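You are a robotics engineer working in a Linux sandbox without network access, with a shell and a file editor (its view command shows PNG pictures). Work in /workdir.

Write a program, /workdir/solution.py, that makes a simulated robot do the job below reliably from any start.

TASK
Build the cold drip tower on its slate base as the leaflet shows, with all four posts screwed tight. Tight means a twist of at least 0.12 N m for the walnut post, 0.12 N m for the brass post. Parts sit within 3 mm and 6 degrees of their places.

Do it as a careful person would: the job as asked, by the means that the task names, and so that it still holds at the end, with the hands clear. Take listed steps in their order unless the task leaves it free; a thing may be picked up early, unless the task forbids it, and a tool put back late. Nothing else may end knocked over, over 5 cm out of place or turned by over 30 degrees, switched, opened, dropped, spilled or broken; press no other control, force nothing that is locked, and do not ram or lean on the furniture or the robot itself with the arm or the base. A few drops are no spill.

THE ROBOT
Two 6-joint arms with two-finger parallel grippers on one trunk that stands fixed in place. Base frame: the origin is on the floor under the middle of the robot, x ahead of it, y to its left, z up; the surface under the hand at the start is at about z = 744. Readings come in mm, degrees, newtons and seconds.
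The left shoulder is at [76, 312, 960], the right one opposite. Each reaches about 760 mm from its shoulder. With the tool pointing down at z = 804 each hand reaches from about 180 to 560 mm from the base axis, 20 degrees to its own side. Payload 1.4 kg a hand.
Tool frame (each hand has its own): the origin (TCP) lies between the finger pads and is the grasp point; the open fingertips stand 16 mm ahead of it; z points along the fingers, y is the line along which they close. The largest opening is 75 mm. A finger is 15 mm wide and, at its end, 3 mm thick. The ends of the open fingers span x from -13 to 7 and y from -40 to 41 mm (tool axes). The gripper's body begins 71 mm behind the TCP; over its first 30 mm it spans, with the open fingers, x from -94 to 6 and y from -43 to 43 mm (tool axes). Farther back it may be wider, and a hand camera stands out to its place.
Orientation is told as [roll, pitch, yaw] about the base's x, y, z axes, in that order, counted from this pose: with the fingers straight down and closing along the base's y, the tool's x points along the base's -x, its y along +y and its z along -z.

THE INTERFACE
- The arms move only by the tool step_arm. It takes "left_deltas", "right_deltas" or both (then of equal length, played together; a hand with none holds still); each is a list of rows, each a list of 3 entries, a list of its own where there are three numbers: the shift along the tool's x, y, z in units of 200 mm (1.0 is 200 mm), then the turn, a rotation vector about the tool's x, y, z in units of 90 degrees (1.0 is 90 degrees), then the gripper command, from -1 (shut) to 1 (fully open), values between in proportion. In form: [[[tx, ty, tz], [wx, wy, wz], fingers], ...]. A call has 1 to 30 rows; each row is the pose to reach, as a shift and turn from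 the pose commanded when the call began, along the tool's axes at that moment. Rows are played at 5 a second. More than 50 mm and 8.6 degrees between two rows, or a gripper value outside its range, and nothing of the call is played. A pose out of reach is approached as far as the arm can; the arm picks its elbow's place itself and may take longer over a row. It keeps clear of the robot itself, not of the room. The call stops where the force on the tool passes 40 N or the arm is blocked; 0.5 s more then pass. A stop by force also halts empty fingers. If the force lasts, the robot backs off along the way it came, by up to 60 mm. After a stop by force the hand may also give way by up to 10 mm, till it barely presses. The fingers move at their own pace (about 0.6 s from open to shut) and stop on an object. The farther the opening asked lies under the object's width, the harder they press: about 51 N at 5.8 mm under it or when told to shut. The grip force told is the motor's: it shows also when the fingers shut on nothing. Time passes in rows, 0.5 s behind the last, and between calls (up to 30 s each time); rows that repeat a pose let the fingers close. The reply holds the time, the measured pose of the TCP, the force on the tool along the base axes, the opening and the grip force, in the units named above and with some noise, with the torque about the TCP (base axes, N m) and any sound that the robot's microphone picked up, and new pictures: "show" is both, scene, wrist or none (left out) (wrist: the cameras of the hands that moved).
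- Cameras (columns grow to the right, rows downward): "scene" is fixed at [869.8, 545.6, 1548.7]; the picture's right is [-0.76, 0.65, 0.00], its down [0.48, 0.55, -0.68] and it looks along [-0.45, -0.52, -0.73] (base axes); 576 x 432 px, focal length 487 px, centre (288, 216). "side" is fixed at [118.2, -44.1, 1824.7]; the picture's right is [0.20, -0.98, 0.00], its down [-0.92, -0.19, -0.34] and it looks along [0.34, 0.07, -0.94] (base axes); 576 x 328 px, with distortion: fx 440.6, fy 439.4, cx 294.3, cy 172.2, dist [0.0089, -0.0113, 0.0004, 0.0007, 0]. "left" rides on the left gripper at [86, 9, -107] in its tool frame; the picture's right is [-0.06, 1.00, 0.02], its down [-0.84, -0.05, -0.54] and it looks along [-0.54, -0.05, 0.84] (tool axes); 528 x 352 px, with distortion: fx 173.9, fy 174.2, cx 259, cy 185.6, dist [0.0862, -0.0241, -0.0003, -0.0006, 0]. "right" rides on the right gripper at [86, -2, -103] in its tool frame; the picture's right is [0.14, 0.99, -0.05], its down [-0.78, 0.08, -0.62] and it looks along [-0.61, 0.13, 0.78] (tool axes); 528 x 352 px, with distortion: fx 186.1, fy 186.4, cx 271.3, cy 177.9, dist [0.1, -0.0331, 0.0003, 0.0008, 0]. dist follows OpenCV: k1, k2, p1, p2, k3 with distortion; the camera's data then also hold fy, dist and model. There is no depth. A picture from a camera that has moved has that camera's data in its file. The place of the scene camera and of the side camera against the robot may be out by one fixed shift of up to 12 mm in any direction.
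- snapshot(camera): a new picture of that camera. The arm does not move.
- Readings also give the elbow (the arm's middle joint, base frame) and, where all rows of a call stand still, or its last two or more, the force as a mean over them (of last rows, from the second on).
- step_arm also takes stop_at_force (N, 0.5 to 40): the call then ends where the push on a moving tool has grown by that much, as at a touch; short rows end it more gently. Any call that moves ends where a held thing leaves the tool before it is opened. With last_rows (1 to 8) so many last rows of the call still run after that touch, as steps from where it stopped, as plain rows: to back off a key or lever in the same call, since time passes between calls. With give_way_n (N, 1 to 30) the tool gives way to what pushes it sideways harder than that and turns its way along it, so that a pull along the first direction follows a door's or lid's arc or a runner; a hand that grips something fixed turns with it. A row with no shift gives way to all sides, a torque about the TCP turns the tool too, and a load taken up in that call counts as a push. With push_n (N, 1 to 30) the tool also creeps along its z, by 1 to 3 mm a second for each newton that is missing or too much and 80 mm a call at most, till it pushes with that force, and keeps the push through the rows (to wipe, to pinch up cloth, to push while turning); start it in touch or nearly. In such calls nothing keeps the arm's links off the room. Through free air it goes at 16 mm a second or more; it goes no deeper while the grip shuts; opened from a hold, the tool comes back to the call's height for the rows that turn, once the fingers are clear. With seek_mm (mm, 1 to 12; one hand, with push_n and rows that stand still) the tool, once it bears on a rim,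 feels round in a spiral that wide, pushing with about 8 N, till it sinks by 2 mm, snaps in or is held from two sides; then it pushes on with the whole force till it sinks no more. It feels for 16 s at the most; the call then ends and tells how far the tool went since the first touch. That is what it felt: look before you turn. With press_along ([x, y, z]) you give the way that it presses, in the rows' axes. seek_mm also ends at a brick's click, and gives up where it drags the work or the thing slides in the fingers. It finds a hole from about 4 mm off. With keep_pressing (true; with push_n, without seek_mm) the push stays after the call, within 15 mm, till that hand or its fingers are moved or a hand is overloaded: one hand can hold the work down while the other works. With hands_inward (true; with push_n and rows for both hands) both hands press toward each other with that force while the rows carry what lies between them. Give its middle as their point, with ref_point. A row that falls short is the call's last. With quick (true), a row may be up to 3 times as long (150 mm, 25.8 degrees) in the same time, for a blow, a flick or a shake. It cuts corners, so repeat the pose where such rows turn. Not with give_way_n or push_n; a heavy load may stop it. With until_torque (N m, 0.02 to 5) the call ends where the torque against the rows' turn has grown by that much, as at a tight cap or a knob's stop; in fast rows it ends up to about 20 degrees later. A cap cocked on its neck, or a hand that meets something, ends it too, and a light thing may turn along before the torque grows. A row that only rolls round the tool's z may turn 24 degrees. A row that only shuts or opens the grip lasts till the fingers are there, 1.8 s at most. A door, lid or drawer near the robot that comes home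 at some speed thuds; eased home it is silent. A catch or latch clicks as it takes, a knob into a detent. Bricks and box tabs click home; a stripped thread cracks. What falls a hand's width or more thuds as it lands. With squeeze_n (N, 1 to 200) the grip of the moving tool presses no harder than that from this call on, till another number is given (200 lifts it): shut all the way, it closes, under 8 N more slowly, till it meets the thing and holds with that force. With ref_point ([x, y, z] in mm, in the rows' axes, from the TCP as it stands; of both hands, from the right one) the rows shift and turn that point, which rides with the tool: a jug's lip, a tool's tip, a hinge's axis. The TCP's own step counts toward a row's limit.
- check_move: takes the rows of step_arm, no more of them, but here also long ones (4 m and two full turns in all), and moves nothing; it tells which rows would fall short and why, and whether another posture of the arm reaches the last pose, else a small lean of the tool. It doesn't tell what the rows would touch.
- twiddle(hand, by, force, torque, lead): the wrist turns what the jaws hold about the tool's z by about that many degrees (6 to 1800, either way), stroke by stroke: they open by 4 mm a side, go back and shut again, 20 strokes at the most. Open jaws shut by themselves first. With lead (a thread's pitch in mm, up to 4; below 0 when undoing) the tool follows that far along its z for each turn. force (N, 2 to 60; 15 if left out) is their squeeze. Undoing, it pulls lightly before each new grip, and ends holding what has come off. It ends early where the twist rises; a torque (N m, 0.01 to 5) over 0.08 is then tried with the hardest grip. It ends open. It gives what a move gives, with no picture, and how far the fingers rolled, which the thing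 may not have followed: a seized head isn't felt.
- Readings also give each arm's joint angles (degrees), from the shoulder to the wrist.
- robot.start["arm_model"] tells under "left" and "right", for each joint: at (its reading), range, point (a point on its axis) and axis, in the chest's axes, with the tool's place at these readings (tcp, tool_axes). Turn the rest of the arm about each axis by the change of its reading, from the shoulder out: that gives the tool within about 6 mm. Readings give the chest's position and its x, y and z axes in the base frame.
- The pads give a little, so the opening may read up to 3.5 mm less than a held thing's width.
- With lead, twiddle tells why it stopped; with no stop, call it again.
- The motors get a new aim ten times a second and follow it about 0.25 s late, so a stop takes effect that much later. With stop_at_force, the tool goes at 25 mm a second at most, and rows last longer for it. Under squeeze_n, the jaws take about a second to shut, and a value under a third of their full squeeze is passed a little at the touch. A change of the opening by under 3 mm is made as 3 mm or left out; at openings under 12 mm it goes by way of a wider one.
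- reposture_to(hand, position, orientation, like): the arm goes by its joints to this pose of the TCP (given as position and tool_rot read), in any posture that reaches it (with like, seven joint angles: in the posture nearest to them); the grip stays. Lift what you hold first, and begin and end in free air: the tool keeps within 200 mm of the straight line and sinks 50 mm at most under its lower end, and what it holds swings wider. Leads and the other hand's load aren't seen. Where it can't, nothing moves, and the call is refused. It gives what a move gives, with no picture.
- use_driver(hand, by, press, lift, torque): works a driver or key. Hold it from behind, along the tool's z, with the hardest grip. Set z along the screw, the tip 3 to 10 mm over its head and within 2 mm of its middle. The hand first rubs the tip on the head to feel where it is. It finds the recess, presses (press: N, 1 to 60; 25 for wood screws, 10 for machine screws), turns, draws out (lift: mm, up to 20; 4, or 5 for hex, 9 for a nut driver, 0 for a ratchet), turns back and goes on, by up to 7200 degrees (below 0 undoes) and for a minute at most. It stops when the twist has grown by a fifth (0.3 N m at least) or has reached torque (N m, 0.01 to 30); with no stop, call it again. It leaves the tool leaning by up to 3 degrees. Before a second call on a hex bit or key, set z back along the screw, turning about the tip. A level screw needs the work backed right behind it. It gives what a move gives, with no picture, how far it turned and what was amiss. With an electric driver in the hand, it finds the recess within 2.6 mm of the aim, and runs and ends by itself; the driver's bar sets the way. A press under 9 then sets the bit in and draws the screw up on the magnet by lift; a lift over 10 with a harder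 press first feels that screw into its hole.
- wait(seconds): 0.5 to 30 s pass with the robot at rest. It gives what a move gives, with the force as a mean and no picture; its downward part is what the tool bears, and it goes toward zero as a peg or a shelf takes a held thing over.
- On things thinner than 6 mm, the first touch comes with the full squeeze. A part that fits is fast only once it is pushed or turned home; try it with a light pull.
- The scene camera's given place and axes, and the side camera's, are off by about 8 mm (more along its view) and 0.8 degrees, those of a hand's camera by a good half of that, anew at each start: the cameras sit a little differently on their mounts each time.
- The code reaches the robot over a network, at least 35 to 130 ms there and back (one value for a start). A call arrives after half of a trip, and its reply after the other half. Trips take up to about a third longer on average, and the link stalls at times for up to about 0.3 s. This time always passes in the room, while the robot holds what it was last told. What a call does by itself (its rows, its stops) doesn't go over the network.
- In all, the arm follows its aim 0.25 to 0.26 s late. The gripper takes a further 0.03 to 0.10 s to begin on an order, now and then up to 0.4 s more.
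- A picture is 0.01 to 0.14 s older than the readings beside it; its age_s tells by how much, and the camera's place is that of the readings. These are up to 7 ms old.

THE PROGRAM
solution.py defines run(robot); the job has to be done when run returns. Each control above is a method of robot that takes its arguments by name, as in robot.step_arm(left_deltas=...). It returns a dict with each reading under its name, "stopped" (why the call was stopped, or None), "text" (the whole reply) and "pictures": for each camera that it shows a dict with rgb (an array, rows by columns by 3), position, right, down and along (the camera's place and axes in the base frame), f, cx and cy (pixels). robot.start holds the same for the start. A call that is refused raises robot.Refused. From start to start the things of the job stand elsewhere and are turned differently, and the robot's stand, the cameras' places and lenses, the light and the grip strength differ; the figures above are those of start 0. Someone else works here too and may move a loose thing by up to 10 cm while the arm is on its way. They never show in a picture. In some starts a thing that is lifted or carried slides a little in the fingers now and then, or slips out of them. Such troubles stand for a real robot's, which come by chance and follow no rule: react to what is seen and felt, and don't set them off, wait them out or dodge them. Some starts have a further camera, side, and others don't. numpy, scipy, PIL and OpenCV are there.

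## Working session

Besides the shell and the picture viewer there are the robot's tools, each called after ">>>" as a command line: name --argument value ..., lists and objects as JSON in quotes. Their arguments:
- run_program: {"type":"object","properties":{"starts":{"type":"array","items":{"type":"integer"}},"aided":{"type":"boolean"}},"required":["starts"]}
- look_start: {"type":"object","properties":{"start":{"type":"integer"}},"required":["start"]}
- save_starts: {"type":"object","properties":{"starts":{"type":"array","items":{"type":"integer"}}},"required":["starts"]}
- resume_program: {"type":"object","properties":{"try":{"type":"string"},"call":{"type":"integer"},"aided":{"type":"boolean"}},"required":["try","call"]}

Start 0 reads:
time: 0.0
left_position: [253.1, 474.8, 962.6]
left_tool_rot: [0.4, 0.7, 0.9]
left_ft_force: [-0.5, -0.4, 0.0]
left_torque: [0.03, 0.0, 0.0]
left_gripper_width: 75.0
left_finger_force: 0.1
left_joint angles: [-36.1, 5.4, 0.0, 103.0, 71.9, 90.7, -35.3]
left_elbow: [95.9, 325.9, 1223.0]
right_position: [270.9, -450.6, 1013.3]
right_tool_rot: [-0.6, 0.6, -0.9]
right_ft_force: [0.7, -0.4, -0.6]
right_torque: [-0.02, -0.02, -0.03]
right_gripper_width: 75.0
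right_finger_force: 0.0
right_joint angles: [-30.2, 5.9, 0.0, 91.0, 83.4, 90.8, -29.2]
right_elbow: [99.9, -324.0, 1222.9]
chest position: [0.0, 0.0, 960.0]
chest axes: [[1.0, -0.0004, 0.0], [0.0004, 1.0, 0.0], [0.0, 0.0, 1.0]]
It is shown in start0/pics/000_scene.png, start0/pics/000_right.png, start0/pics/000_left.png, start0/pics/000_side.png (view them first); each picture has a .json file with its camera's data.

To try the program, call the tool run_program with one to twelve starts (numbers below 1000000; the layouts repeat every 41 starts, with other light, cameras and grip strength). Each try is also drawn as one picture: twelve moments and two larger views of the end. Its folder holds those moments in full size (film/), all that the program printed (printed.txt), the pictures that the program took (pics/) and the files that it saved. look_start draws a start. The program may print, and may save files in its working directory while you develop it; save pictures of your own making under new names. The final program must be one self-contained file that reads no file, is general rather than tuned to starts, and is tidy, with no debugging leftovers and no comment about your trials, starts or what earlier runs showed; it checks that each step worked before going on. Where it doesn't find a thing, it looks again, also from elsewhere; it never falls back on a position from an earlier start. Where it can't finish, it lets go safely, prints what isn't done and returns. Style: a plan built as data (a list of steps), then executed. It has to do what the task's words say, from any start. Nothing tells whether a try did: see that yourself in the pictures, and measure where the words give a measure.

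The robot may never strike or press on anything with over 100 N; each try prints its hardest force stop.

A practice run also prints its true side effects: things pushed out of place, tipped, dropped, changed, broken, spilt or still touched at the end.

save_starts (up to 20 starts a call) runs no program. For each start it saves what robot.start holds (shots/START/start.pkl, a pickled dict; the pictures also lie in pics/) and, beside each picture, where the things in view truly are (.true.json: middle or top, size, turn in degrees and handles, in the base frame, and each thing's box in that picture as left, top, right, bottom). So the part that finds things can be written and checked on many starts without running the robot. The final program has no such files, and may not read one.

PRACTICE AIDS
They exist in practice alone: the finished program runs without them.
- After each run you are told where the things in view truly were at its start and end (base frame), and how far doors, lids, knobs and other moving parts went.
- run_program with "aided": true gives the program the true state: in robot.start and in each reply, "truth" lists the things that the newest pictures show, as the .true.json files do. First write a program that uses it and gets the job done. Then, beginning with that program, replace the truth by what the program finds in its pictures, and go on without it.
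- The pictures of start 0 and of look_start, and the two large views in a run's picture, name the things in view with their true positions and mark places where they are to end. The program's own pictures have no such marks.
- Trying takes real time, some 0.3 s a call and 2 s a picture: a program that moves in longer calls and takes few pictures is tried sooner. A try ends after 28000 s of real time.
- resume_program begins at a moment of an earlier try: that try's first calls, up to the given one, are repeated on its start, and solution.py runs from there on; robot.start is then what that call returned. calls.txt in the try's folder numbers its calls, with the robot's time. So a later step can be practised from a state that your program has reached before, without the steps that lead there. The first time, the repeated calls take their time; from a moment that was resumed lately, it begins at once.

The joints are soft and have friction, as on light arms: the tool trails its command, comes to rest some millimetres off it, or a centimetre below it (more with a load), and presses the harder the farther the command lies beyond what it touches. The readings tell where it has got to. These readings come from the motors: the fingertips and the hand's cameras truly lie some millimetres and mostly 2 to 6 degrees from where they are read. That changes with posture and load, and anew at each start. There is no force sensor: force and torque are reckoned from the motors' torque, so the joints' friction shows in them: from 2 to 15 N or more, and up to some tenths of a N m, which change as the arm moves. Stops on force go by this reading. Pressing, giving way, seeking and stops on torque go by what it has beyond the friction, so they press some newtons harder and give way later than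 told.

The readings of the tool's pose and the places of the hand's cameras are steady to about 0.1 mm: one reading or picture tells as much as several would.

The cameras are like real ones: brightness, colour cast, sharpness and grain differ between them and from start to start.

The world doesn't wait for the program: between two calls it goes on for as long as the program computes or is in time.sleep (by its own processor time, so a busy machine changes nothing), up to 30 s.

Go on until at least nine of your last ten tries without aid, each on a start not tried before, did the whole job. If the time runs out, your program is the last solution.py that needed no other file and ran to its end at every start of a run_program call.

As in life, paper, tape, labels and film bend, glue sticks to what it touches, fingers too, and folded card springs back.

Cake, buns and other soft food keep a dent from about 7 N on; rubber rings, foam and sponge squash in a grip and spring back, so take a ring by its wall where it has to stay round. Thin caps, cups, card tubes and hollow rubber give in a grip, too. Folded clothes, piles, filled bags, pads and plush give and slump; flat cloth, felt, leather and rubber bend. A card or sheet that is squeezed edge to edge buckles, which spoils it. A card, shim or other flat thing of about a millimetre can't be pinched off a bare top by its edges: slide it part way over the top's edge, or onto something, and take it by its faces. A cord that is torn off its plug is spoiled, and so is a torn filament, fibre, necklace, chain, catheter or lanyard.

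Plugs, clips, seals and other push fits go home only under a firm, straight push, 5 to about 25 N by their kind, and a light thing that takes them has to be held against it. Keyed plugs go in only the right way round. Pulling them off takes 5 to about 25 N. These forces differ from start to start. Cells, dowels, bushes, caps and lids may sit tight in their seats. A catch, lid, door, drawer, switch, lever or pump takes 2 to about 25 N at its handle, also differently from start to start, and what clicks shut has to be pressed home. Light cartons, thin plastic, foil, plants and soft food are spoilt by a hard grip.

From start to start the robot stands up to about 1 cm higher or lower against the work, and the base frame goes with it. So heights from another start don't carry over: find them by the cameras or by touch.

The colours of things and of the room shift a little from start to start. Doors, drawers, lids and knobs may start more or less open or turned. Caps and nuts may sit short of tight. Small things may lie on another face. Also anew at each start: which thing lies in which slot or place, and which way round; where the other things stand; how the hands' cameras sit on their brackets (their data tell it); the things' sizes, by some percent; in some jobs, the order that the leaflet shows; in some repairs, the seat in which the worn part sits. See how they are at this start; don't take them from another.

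```bash
cd /workdir && ls -laR . | head -50 && for f in start0/pics/*.json; do echo $f; cat $f; echo; done
```

```text
.:
total 16
drwxr-xr-x  4 agent agent 4096 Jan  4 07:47 .
drwxr-xr-x 22 root  root  4096 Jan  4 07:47 ..
drwxr-xr-x  2 agent agent 4096 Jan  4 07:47 pics
drwxr-xr-x  3 agent agent 4096 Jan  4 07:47 start0

./pics:
total 8
drwxr-xr-x 2 agent agent 4096 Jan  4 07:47 .
drwxr-xr-x 4 agent agent 4096 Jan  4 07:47 ..

./start0:
total 12
drwxr-xr-x 3 agent agent 4096 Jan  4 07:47 .
drwxr-xr-x 4 agent agent 4096 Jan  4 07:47 ..
drwxr-xr-x 2 agent agent 4096 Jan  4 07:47 pics

./start0/pics:
total 1264
drwxr-xr-x 2 agent agent   4096 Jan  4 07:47 .
drwxr-xr-x 3 agent agent   4096 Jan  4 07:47 ..
-rw-r--r-- 1 agent agent    277 Jan  1  1970 000_left.json
-rw-r--r-- 1 agent agent 241784 Jan  1  1970 000_left.png
-rw-r--r-- 1 agent agent    272 Jan  1  1970 000_right.json
-rw-r--r-- 1 agent agent 290902 Jan  1  1970 000_right.png
-rw-r--r-- 1 agent agent    193 Jan  1  1970 000_scene.json
-rw-r--r-- 1 agent agent 404880 Jan  1  1970 000_scene.png
-rw-r--r-- 1 agent agent    274 Jan  1  1970 000_side.json
-rw-r--r-- 1 agent agent 319903 Jan  1  1970 000_side.png
start0/pics/000_left.json
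{"position": [168.7, 483.4, 1070.4], "right": [0.0478, 0.9987, -0.0115], "down": [0.847, -0.0344, 0.5305], "along": [0.5295, -0.0351, -0.8476], "f": 173.9, "cx": 259.0, "cy": 185.6, "fy": 174.2, "dist": [0.0862, -0.0241, -0.0003, -0.0006, 0], "model": "radial", "age_s": 0.039}
start0/pics/000_right.json
{"position": [185.4, -450.4, 1116.7], "right": [-0.1238, 0.9914, 0.0438], "down": [0.7876, 0.0714, 0.6121], "along": [0.6036, 0.1103, -0.7897], "f": 186.1, "cx": 271.3, "cy": 177.9, "fy": 186.4, "dist": [0.1, -0.0331, 0.0003, 0.0008, 0], "model": "radial", "age_s": 0.028}
start0/pics/000_scene.json
{"position": [869.8, 545.6, 1548.7], "right": [-0.7585, 0.6517, 0.0], "down": [0.476, 0.554, -0.683], "along": [-0.4451, -0.5181, -0.7304], "f": 486.7, "cx": 288.0, "cy": 216.0, "age_s": 0.039}
start0/pics/000_side.json
{"position": [118.2, -44.1, 1824.7], "right": [0.2011, -0.9796, 0.0], "down": [-0.9196, -0.1888, -0.3445], "along": [0.3375, 0.0693, -0.9388], "f": 440.6, "cx": 294.3, "cy": 172.2, "fy": 439.4, "dist": [0.0089, -0.0113, 0.0004, 0.0007, 0], "model": "radial", "age_s": 0.029}
```

View /workdir/start0/pics/000_scene.png

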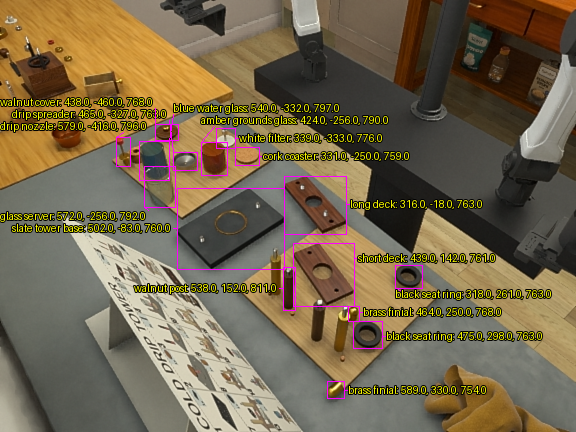

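View /workdir/start0/pics/000_right.png

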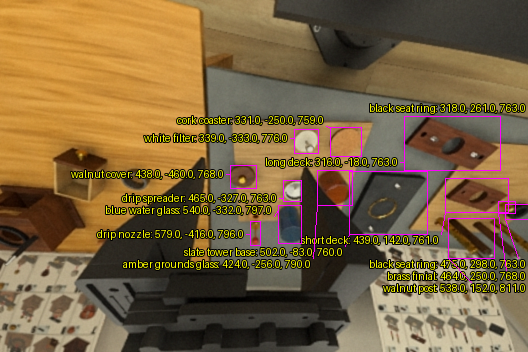

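View /workdir/start0/pics/000_left.png

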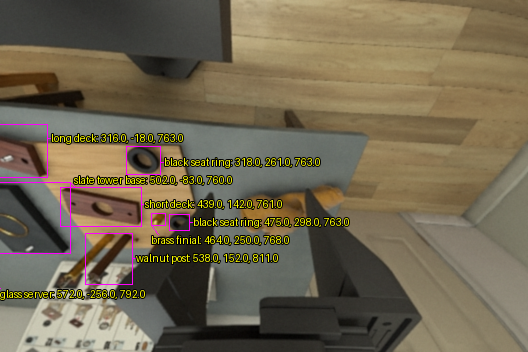

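View /workdir/start0/pics/000_side.png

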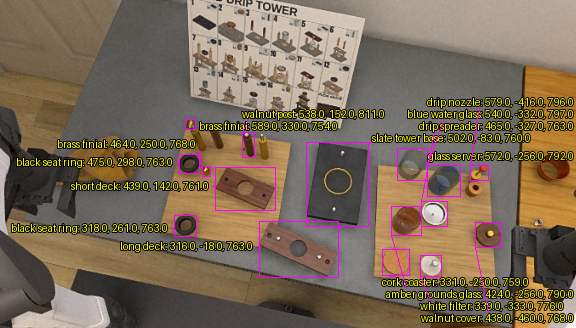

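>>> save_starts --starts '[0,1,2,3,4,5,6,7,8,9,10,11,12,13,14,15,16,17,18,19]'

```text
shots/0: start.pkl, pics/000_scene.true.json, pics/000_right.true.json, pics/000_left.true.json, pics/000_side.true.json
shots/1: start.pkl, pics/000_scene.true.json, pics/000_right.true.json, pics/000_left.true.json, pics/000_side.true.json
shots/2: start.pkl, pics/000_scene.true.json, pics/000_right.true.json, pics/000_left.true.json, pics/000_side.true.json
shots/3: start.pkl, pics/000_scene.true.json, pics/000_right.true.json, pics/000_left.true.json, pics/000_side.true.json
shots/4: start.pkl, pics/000_scene.true.json, pics/000_right.true.json, pics/000_left.true.json, pics/000_side.true.json
shots/5: start.pkl, pics/000_scene.true.json, pics/000_right.true.json, pics/000_left.true.json, pics/000_side.true.json
shots/6: start.pkl, pics/000_scene.true.json, pics/000_right.true.json, pics/000_left.true.json, pics/000_side.true.json
shots/7: start.pkl, pics/000_scene.true.json, pics/000_right.true.json, pics/000_left.true.json, pics/000_side.true.json
shots/8: start.pkl, pics/000_scene.true.json, pics/000_right.true.json, pics/000_left.true.json, pics/000_side.true.json
shots/9: start.pkl, pics/000_scene.true.json, pics/000_right.true.json, pics/000_left.true.json, pics/000_side.true.json
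shots/10: start.pkl, pics/000_scene.true.json, pics/000_right.true.json, pics/000_left.true.json, pics/000_side.true.json
shots/11: start.pkl, pics/000_scene.true.json, pics/000_right.true.json, pics/000_left.true.json, pics/000_side.true.json
shots/12: start.pkl, pics/000_scene.true.json, pics/000_right.true.json, pics/000_left.true.json, pics/000_side.true.json
shots/13: start.pkl, pics/000_scene.true.json, pics/000_right.true.json, pics/000_left.true.json, pics/000_side.true.json
shots/14: start.pkl, pics/000_scene.true.json, pics/000_right.true.json, pics/000_left.true.json, pics/000_side.true.json
shots/15: start.pkl, pics/000_scene.true.json, pics/000_right.true.json, pics/000_left.true.json, pics/000_side.true.json
shots/16: start.pkl, pics/000_scene.true.json, pics/000_right.true.json, pics/000_left.true.json, pics/000_side.true.json
shots/17: start.pkl, pics/000_scene.true.json, pics/000_right.true.json, pics/000_left.true.json, pics/000_side.true.json
shots/18: start.pkl, pics/000_scene.true.json, pics/000_right.true.json, pics/000_left.true.json, pics/000_side.true.json
shots/19: start.pkl, pics/000_scene.true.json, pics/000_right.true.json, pics/000_left.true.json, pics/000_side.true.json
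```

```bash
cd /workdir && nproc && free -g && python3 -V && python3 -c "import cv2, scipy, numpy; print(cv2.__version__, scipy.__version__, numpy.__version__)"; pip list 2>/dev/null | head -60; which gcc g++ cc
```

```text
2
               total        used        free      shared  buff/cache   available
Mem:               3           0           3           0           0           3
Swap:              0           0           0
Python 3.13.15
4.12.0 1.16.1 2.3.5which: no gcc in (/usr/local/sbin:/usr/local/bin:/usr/sbin:/usr/bin:/sbin:/bin)
which: no g++ in (/usr/local/sbin:/usr/local/bin:/usr/sbin:/usr/bin:/sbin:/bin)
which: no cc in (/usr/local/sbin:/usr/local/bin:/usr/sbin:/usr/bin:/sbin:/bin)
```

>>> save_starts --starts '[20,21,22,23,24,25,26,27,28,29,30,31,32,33,34,35,36,37,38,39]'

```text
shots/20: start.pkl, pics/000_scene.true.json, pics/000_right.true.json, pics/000_left.true.json, pics/000_side.true.json
shots/21: start.pkl, pics/000_scene.true.json, pics/000_right.true.json, pics/000_left.true.json, pics/000_side.true.json
shots/22: start.pkl, pics/000_scene.true.json, pics/000_right.true.json, pics/000_left.true.json, pics/000_side.true.json
shots/23: start.pkl, pics/000_scene.true.json, pics/000_right.true.json, pics/000_left.true.json, pics/000_side.true.json
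shots/24: start.pkl, pics/000_scene.true.json, pics/000_right.true.json, pics/000_left.true.json, pics/000_side.true.json
shots/25: start.pkl, pics/000_scene.true.json, pics/000_right.true.json, pics/000_left.true.json, pics/000_side.true.json
shots/26: start.pkl, pics/000_scene.true.json, pics/000_right.true.json, pics/000_left.true.json, pics/000_side.true.json
shots/27: start.pkl, pics/000_scene.true.json, pics/000_right.true.json, pics/000_left.true.json, pics/000_side.true.json
shots/28: start.pkl, pics/000_scene.true.json, pics/000_right.true.json, pics/000_left.true.json, pics/000_side.true.json
shots/29: start.pkl, pics/000_scene.true.json, pics/000_right.true.json, pics/000_left.true.json, pics/000_side.true.json
shots/30: start.pkl, pics/000_scene.true.json, pics/000_right.true.json, pics/000_left.true.json, pics/000_side.true.json
shots/31: start.pkl, pics/000_scene.true.json, pics/000_right.true.json, pics/000_left.true.json, pics/000_side.true.json
shots/32: start.pkl, pics/000_scene.true.json, pics/000_right.true.json, pics/000_left.true.json, pics/000_side.true.json
shots/33: start.pkl, pics/000_scene.true.json, pics/000_right.true.json, pics/000_left.true.json, pics/000_side.true.json
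shots/34: start.pkl, pics/000_scene.true.json, pics/000_right.true.json, pics/000_left.true.json, pics/000_side.true.json
shots/35: start.pkl, pics/000_scene.true.json, pics/000_right.true.json, pics/000_left.true.json, pics/000_side.true.json
shots/36: start.pkl, pics/000_scene.true.json, pics/000_right.true.json, pics/000_left.true.json, pics/000_side.true.json
shots/37: start.pkl, pics/000_scene.true.json, pics/000_right.true.json, pics/000_left.true.json, pics/000_side.true.json
shots/38: start.pkl, pics/000_scene.true.json, pics/000_right.true.json, pics/000_left.true.json, pics/000_side.true.json
shots/39: start.pkl, pics/000_scene.true.json, pics/000_right.true.json, pics/000_left.true.json, pics/000_side.true.json
```

```bash
cd /workdir && ls -R shots/0; cat shots/0/pics/000_scene.true.json; echo; python3 -c "
import pickle
d=pickle.load(open('shots/0/start.pkl','rb'))
for k,v in d.items():
    if k=='pictures':
        for c,p in v.items(): print(c,{a:(b.shape if a=='rgb' else b) for a,b in p.items()})
    else: print(k,v)
"
```

```text
shots/0:
pics
start.pkl

shots/0/pics:
000_left.json
000_left.png
000_left.true.json
000_right.json
000_right.png
000_right.true.json
000_scene.json
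000_scene.png
000_scene.true.json
000_side.json
000_side.png
000_side.true.json
{"time_s": 0.0, "things": [{"name": "slate tower base", "centre": [502.0, -83.0, 760.0], "size": [201.0, 127.0, 33.0], "yaw": -179.0, "tilt": 0, "foot_top_z": [744.0, 777.0], "box": [177, 188, 284, 269]}, {"name": "cork coaster", "centre": [331.0, -250.0, 759.0], "size": [60.0, 60.0, 10.0], "yaw": -11.0, "tilt": 0, "foot_top_z": [755.0, 764.0], "box": [235, 147, 259, 165]}, {"name": "glass server", "centre": [572.0, -256.0, 792.0], "size": [59.0, 58.0, 74.0], "yaw": 155.0, "tilt": 0, "foot_top_z": [755.0, 829.0], "box": [144, 166, 175, 207]}, {"name": "long deck", "centre": [316.0, -18.0, 763.0], "size": [180.0, 61.0, 24.0], "yaw": 77.0, "tilt": 4, "foot_top_z": [744.0, 781.0], "box": [284, 176, 346, 234]}, {"name": "short deck", "centre": [439.0, 142.0, 761.0], "size": [135.0, 61.0, 13.0], "yaw": -103.0, "tilt": 0, "foot_top_z": [755.0, 767.0], "box": [293, 243, 354, 306]}, {"name": "black seat ring", "centre": [318.0, 261.0, 763.0], "size": [51.0, 51.0, 17.0], "yaw": -67.0, "tilt": 0, "foot_top_z": [755.0, 772.0], "box": [395, 265, 422, 288]}, {"name": "brass finial", "centre": [589.0, 330.0, 754.0], "size": [20.0, 20.0, 27.0], "yaw": 95.0, "tilt": 88, "foot_top_z": [739.0, 768.0], "box": [327, 381, 344, 398]}, {"name": "black seat ring", "centre": [475.0, 298.0, 763.0], "size": [51.0, 51.0, 17.0], "yaw": 105.0, "tilt": 0, "foot_top_z": [755.0, 772.0], "box": [353, 321, 382, 348]}, {"name": "brass finial", "centre": [464.0, 250.0, 768.0], "size": [20.0, 20.0, 27.0], "yaw": -123.0, "tilt": 0, "foot_top_z": [755.0, 782.0], "box": [348, 306, 359, 321]}, {"name": "amber grounds glass", "centre": [424.0, -256.0, 790.0], "size": [57.0, 57.0, 70.0], "yaw": 109.0, "tilt": 0, "foot_top_z": [755.0, 824.0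], "box": [201, 142, 227, 175]}, {"name": "white filter", "centre": [339.0, -333.0, 776.0], "size": [48.0, 48.0, 43.0], "yaw": -89.0, "tilt": 0, "foot_top_z": [755.0, 798.0], "box": [216, 128, 235, 148]}, {"name": "drip spreader", "centre": [465.0, -327.0, 763.0], "size": [59.0, 59.0, 16.0], "yaw": -97.0, "tilt": 0, "foot_top_z": [755.0, 771.0], "box": [173, 152, 197, 170]}, {"name": "blue water glass", "centre": [540.0, -332.0, 797.0], "size": [57.0, 57.0, 85.0], "yaw": 148.0, "tilt": 0, "foot_top_z": [755.0, 839.0], "box": [139, 141, 169, 180]}, {"name": "drip nozzle", "centre": [579.0, -416.0, 796.0], "size": [25.0, 25.0, 82.0], "yaw": -89.0, "tilt": 0, "foot_top_z": [755.0, 837.0], "box": [116, 137, 130, 166]}, {"name": "walnut cover", "centre": [438.0, -460.0, 768.0], "size": [58.0, 58.0, 27.0], "yaw": -60.0, "tilt": 0, "foot_top_z": [755.0, 782.0], "box": [155, 124, 178, 140]}, {"name": "walnut post", "centre": [538.0, 152.0, 811.0], "size": [21.0, 21.0, 114.0], "yaw": 96.0, "tilt": 0, "foot_top_z": [755.0, 868.0], "box": [283, 267, 295, 310]}]}
stopped None
text time: 0.0
left_position: [253.1, 474.8, 962.6]
left_tool_rot: [0.4, 0.7, 0.9]
left_ft_force: [-0.5, -0.4, 0.0]
left_torque: [0.03, 0.0, 0.0]
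left_gripper_width: 75.0
left_finger_force: 0.1
left_joint angles: [-36.1, 5.4, 0.0, 103.0, 71.9, 90.7, -35.3]
left_elbow: [95.9, 325.9, 1223.0]
right_position: [270.9, -450.6, 1013.3]
right_tool_rot: [-0.6, 0.6, -0.9]
right_ft_force: [0.7, -0.4, -0.6]
right_torque: [-0.02, -0.02, -0.03]
right_gripper_width: 75.0
right_finger_force: 0.0
right_joint angles: [-30.2, 5.9, 0.0, 91.0, 83.4, 90.8, -29.2]
right_elbow: [99.9, -324.0, 1222.9]
chest position: [0.0, 0.0, 960.0]
chest axes: [[1.0, -0.0004, 0.0], [0.0004, 1.0, 0.0], [0.0, 0.0, 1.0]]
time 0.0
left_position [253.1, 474.8, 962.6]
left_tool_rot [0.4, 0.7, 0.9]
left_ft_force [-0.5, -0.4, 0.0]
left_torque [0.03, 0.0, 0.0]
left_gripper_width 75.0
left_finger_force 0.1
left_joint angles [-36.1, 5.4, 0.0, 103.0, 71.9, 90.7, -35.3]
left_elbow [95.9, 325.9, 1223.0]
right_position [270.9, -450.6, 1013.3]
right_tool_rot [-0.6, 0.6, -0.9]
right_ft_force [0.7, -0.4, -0.6]
right_torque [-0.02, -0.02, -0.03]
right_gripper_width 75.0
right_finger_force 0.0
right_joint angles [-30.2, 5.9, 0.0, 91.0, 83.4, 90.8, -29.2]
right_elbow [99.9, -324.0, 1222.9]
chest position [0.0, 0.0, 960.0]
chest axes [[1.0, -0.0004, 0.0], [0.0004, 1.0, 0.0], [0.0, 0.0, 1.0]]
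scene {'position': array([ 869.8,  545.6, 1548.7]), 'right': array([-0.7585,  0.6517,  0.    ]), 'down': array([ 0.476,  0.554, -0.683]), 'along': array([-0.4451, -0.5181, -0.7304]), 'f': 486.7, 'cx': 288.0, 'cy': 216.0, 'age_s': 0.039, 'rgb': (432, 576, 3)}
right {'position': array([ 185.4, -450.4, 1116.7]), 'right': array([-0.1238,  0.9914,  0.0438]), 'down': array([0.7876, 0.0714, 0.6121]), 'along': array([ 0.6036,  0.1103, -0.7897]), 'f': 186.1, 'cx': 271.3, 'cy': 177.9, 'fy': 186.4, 'dist': array([ 0.1   , -0.0331,  0.0003,  0.0008,  0.    ]), 'model': 'radial', 'age_s': 0.028, 'rgb': (352, 528, 3)}
left {'position': array([ 168.7,  483.4, 1070.4]), 'right': array([ 0.0478,  0.9987, -0.0115]), 'down': array([ 0.847 , -0.0344,  0.5305]), 'along': array([ 0.5295, -0.0351, -0.8476]), 'f': 173.9, 'cx': 259.0, 'cy': 185.6, 'fy': 174.2, 'dist': array([ 0.0862, -0.0241, -0.0003, -0.0006,  0.    ]), 'model': 'radial', 'age_s': 0.039, 'rgb': (352, 528, 3)}
side {'position': array([ 118.2,  -44.1, 1824.7]), 'right': array([ 0.2011, -0.9796,  0.    ]), 'down': array([-0.9196, -0.1888, -0.3445]), 'along': array([ 0.3375,  0.0693, -0.9388]), 'f': 440.6, 'cx': 294.3, 'cy': 172.2, 'fy': 439.4, 'dist': array([ 0.0089, -0.0113,  0.0004,  0.0007,  0.    ]), 'model': 'radial', 'age_s': 0.029, 'rgb': (328, 576, 3)}
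arm_model {'left': {'at': [-36.14, 5.4, 0.0, 103.01, 71.94, 90.72, -35.26], 'range': [[-148.0, 173.0], [-88.0, 118.0], [0.0, 0.0], [2.0, 175.0], [-88.0, 88.0], [2.0, 178.0], [-118.0, 118.0]], 'point': [[60.0, 300.0, -40.9], [76.2, 311.8, 0.0], [76.2, 311.8, 0.0], [96.2, 326.4, 262.8], [299.2, 474.7, 242.4], [330.8, 497.8, 168.2], [298.4, 474.7, 133.1]], 'axis': [[0.0, 0.0, -1.0], [-0.5898, 0.8076, 0.0], [0.0, 0.0, 0.0], [-0.5898, 0.8076, 0.0], [-0.5898, 0.8076, 0.0], [0.8075, 0.5898, -0.006], [0.0122, -0.0066, 0.9999]], 'slides': [False, False, False, False, False, False, False], 'tcp': [252.8, 474.9, 2.7], 'tool_axes': [[-0.9998, -0.0155, 0.0121], [-0.0154, 0.9999, 0.0068], [-0.0122, 0.0066, -0.9999]]}, 'right': {'at': [-30.15, 5.86, 0.0, 90.98, 83.42, 90.82, -29.24], 'range': [[-148.0, 173.0], [-88.0, 118.0], [0.0, 0.0], [2.0, 175.0], [-88.0, 88.0], [2.0, 178.0], [-118.0, 118.0]], 'point': [[60.0, -300.0, -40.9], [77.3, -310.0, 0.0], [77.3, -310.0, 0.0], [100.6, -323.6, 262.6], [317.1, -449.3, 293.0], [351.0, -469.0, 218.8], [316.4, -449.6, 183.7]], 'axis': [[0.0, 0.0, 1.0], [0.5023, 0.8647, 0.0], [0.0, 0.0, 0.0], [0.5023, 0.8647, 0.0], [0.5023, 0.8647, 0.0], [-0.8647, 0.5023, 0.0045], [-0.0111, -0.0102, -0.9999]], 'slides': [False, False, False, False, False, False, False], 'tcp': [271.0, -450.2, 53.2], 'tool_axes': [[-0.9998, 0.0159, 0.0109], [0.0158, 0.9998, -0.0103], [-0.0111, -0.0102, -0.9999]]}}
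```

>>> save_starts --starts '[40,41,42,43,44,45,82,83,84,123]'

```text
shots/40: start.pkl, pics/000_scene.true.json, pics/000_right.true.json, pics/000_left.true.json, pics/000_side.true.json
shots/41: start.pkl, pics/000_scene.true.json, pics/000_right.true.json, pics/000_left.true.json, pics/000_side.true.json
shots/42: start.pkl, pics/000_scene.true.json, pics/000_right.true.json, pics/000_left.true.json, pics/000_side.true.json
shots/43: start.pkl, pics/000_scene.true.json, pics/000_right.true.json, pics/000_left.true.json, pics/000_side.true.json
shots/44: start.pkl, pics/000_scene.true.json, pics/000_right.true.json, pics/000_left.true.json, pics/000_side.true.json
shots/45: start.pkl, pics/000_scene.true.json, pics/000_right.true.json, pics/000_left.true.json, pics/000_side.true.json
shots/82: start.pkl, pics/000_scene.true.json, pics/000_right.true.json, pics/000_left.true.json, pics/000_side.true.json
shots/83: start.pkl, pics/000_scene.true.json, pics/000_right.true.json, pics/000_left.true.json, pics/000_side.true.json
shots/84: start.pkl, pics/000_scene.true.json, pics/000_right.true.json, pics/000_left.true.json, pics/000_side.true.json
shots/123: start.pkl, pics/000_scene.true.json, pics/000_right.true.json, pics/000_left.true.json, pics/000_side.true.json
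```

```bash
cd /workdir && mkdir -p tmp && python3 -c "
from PIL import Image
for s in [0,1,2,3]:
    im=Image.open(f'shots/{s}/pics/000_side.png'); print(im.size)
im=Image.open('shots/0/pics/000_side.png')
im.resize((1728,984),Image.LANCZOS).save('tmp/a.png')
im=Image.open('shots/0/pics/000_scene.png')
im.resize((1728,1296),Image.LANCZOS).save('tmp/b.png')
"
```

```text
(576, 328)
(576, 328)
(576, 328)
(576, 328)
```

View /workdir/tmp/a.png

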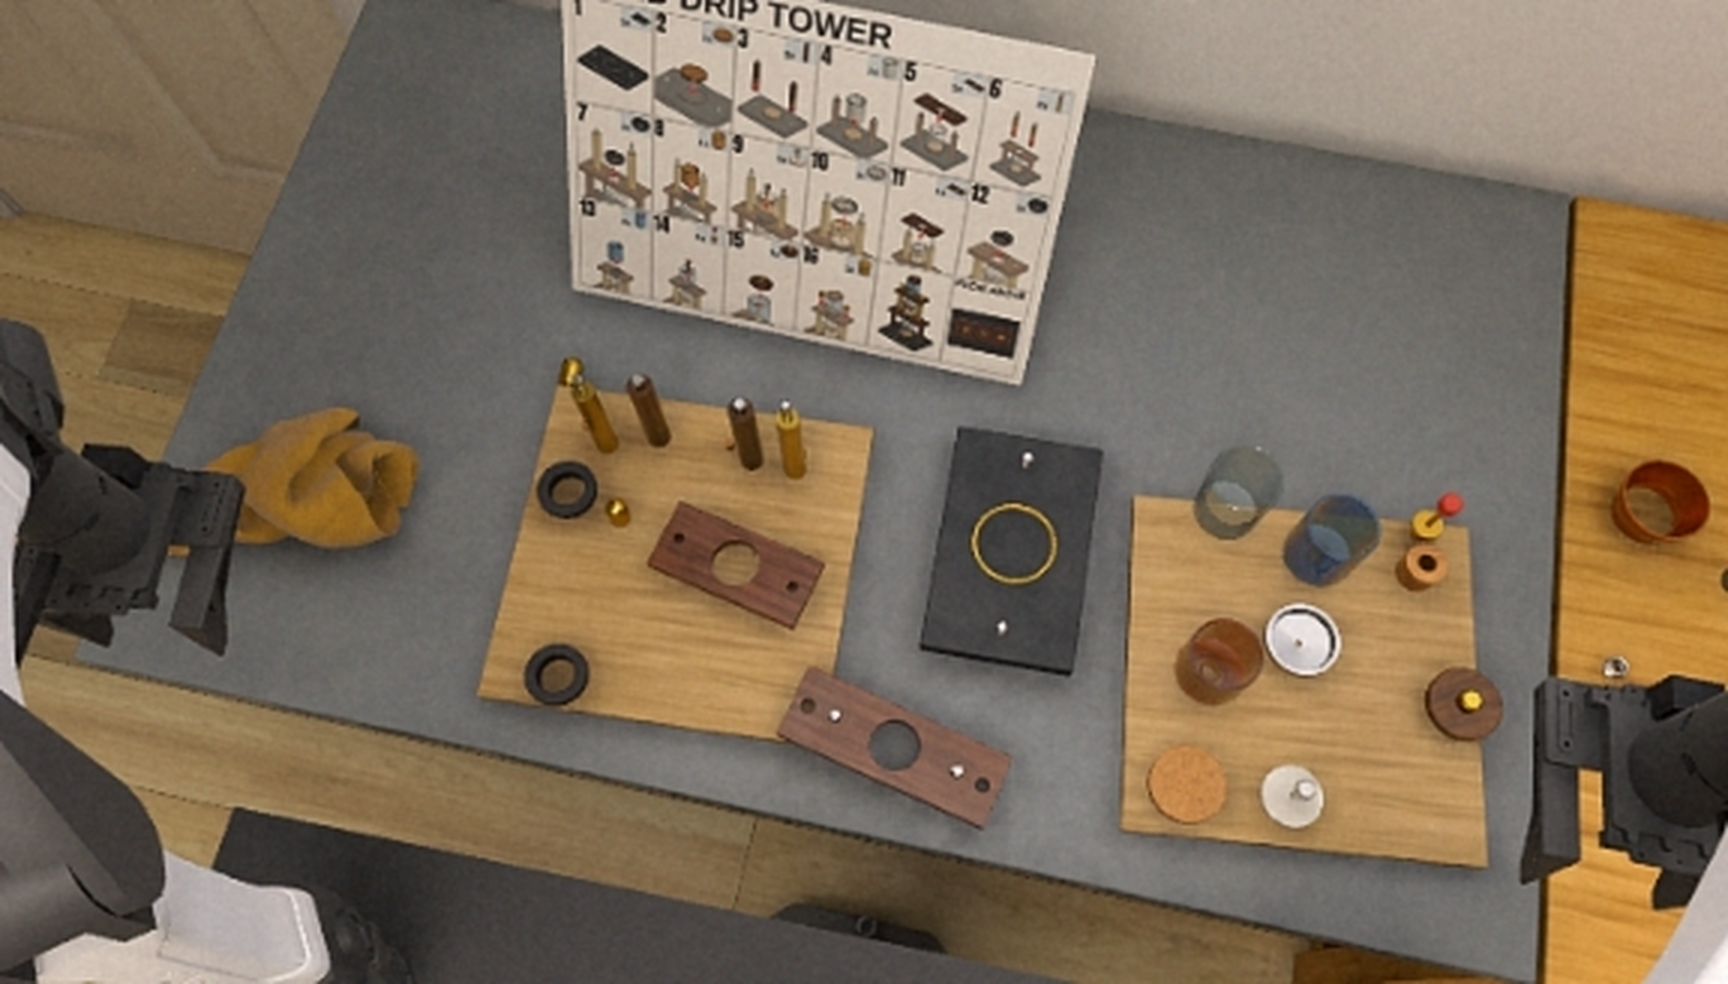

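View /workdir/tmp/b.png

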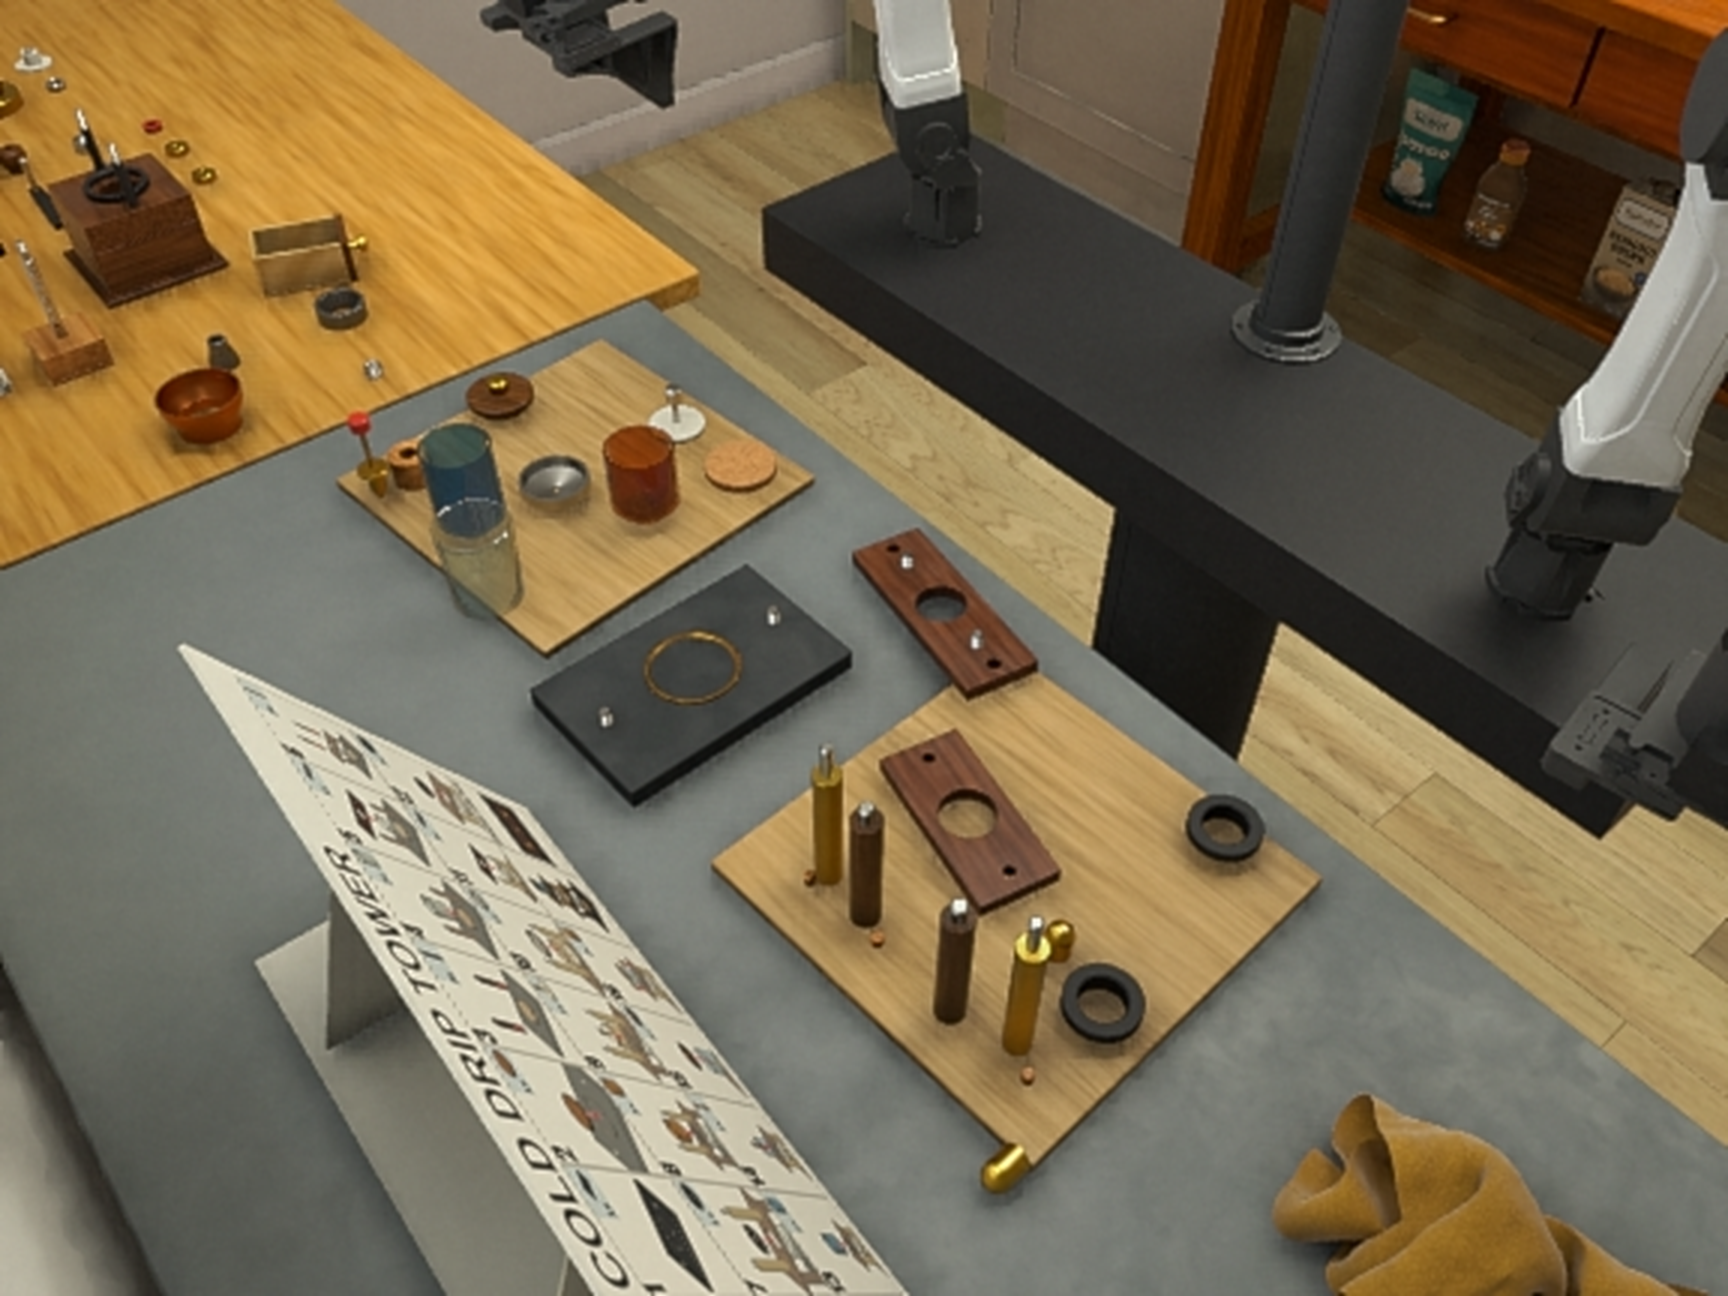

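```bash
cd /workdir && cat > tmp/sheet.py <<'E'
import sys
from PIL import Image, ImageDraw
def sheet(files, cols, out, scale=1.0, labels=None):
    ims=[Image.open(f).convert('RGB') for f in files]
    w=int(max(i.size[0] for i in ims)*scale); h=int(max(i.size[1] for i in ims)*scale)
    rows=(len(ims)+cols-1)//cols
    S=Image.new('RGB',(w*cols,h*rows))
    for k,i in enumerate(ims):
        j=i.resize((int(i.size[0]*scale),int(i.size[1]*scale)),Image.LANCZOS)
        ImageDraw.Draw(j).text((3,3),labels[k] if labels else files[k],fill=(255,255,0))
        S.paste(j,((k%cols)*w,(k//cols)*h))
    S.save(out)
if __name__=='__main__':
    sheet(sys.argv[4:],int(sys.argv[2]),sys.argv[1],float(sys.argv[3]))
E
python3 tmp/sheet.py tmp/a.png 3 1.1 $(for s in $(seq 1 12); do echo shots/$s/pics/000_side.png; done)
python3 tmp/sheet.py tmp/b.png 3 1.1 $(for s in $(seq 1 9); do echo shots/$s/pics/000_scene.png; done)
ls shots/*/pics/000_side.png | wc -l; ls shots | wc -l
```

```text
50
50
```

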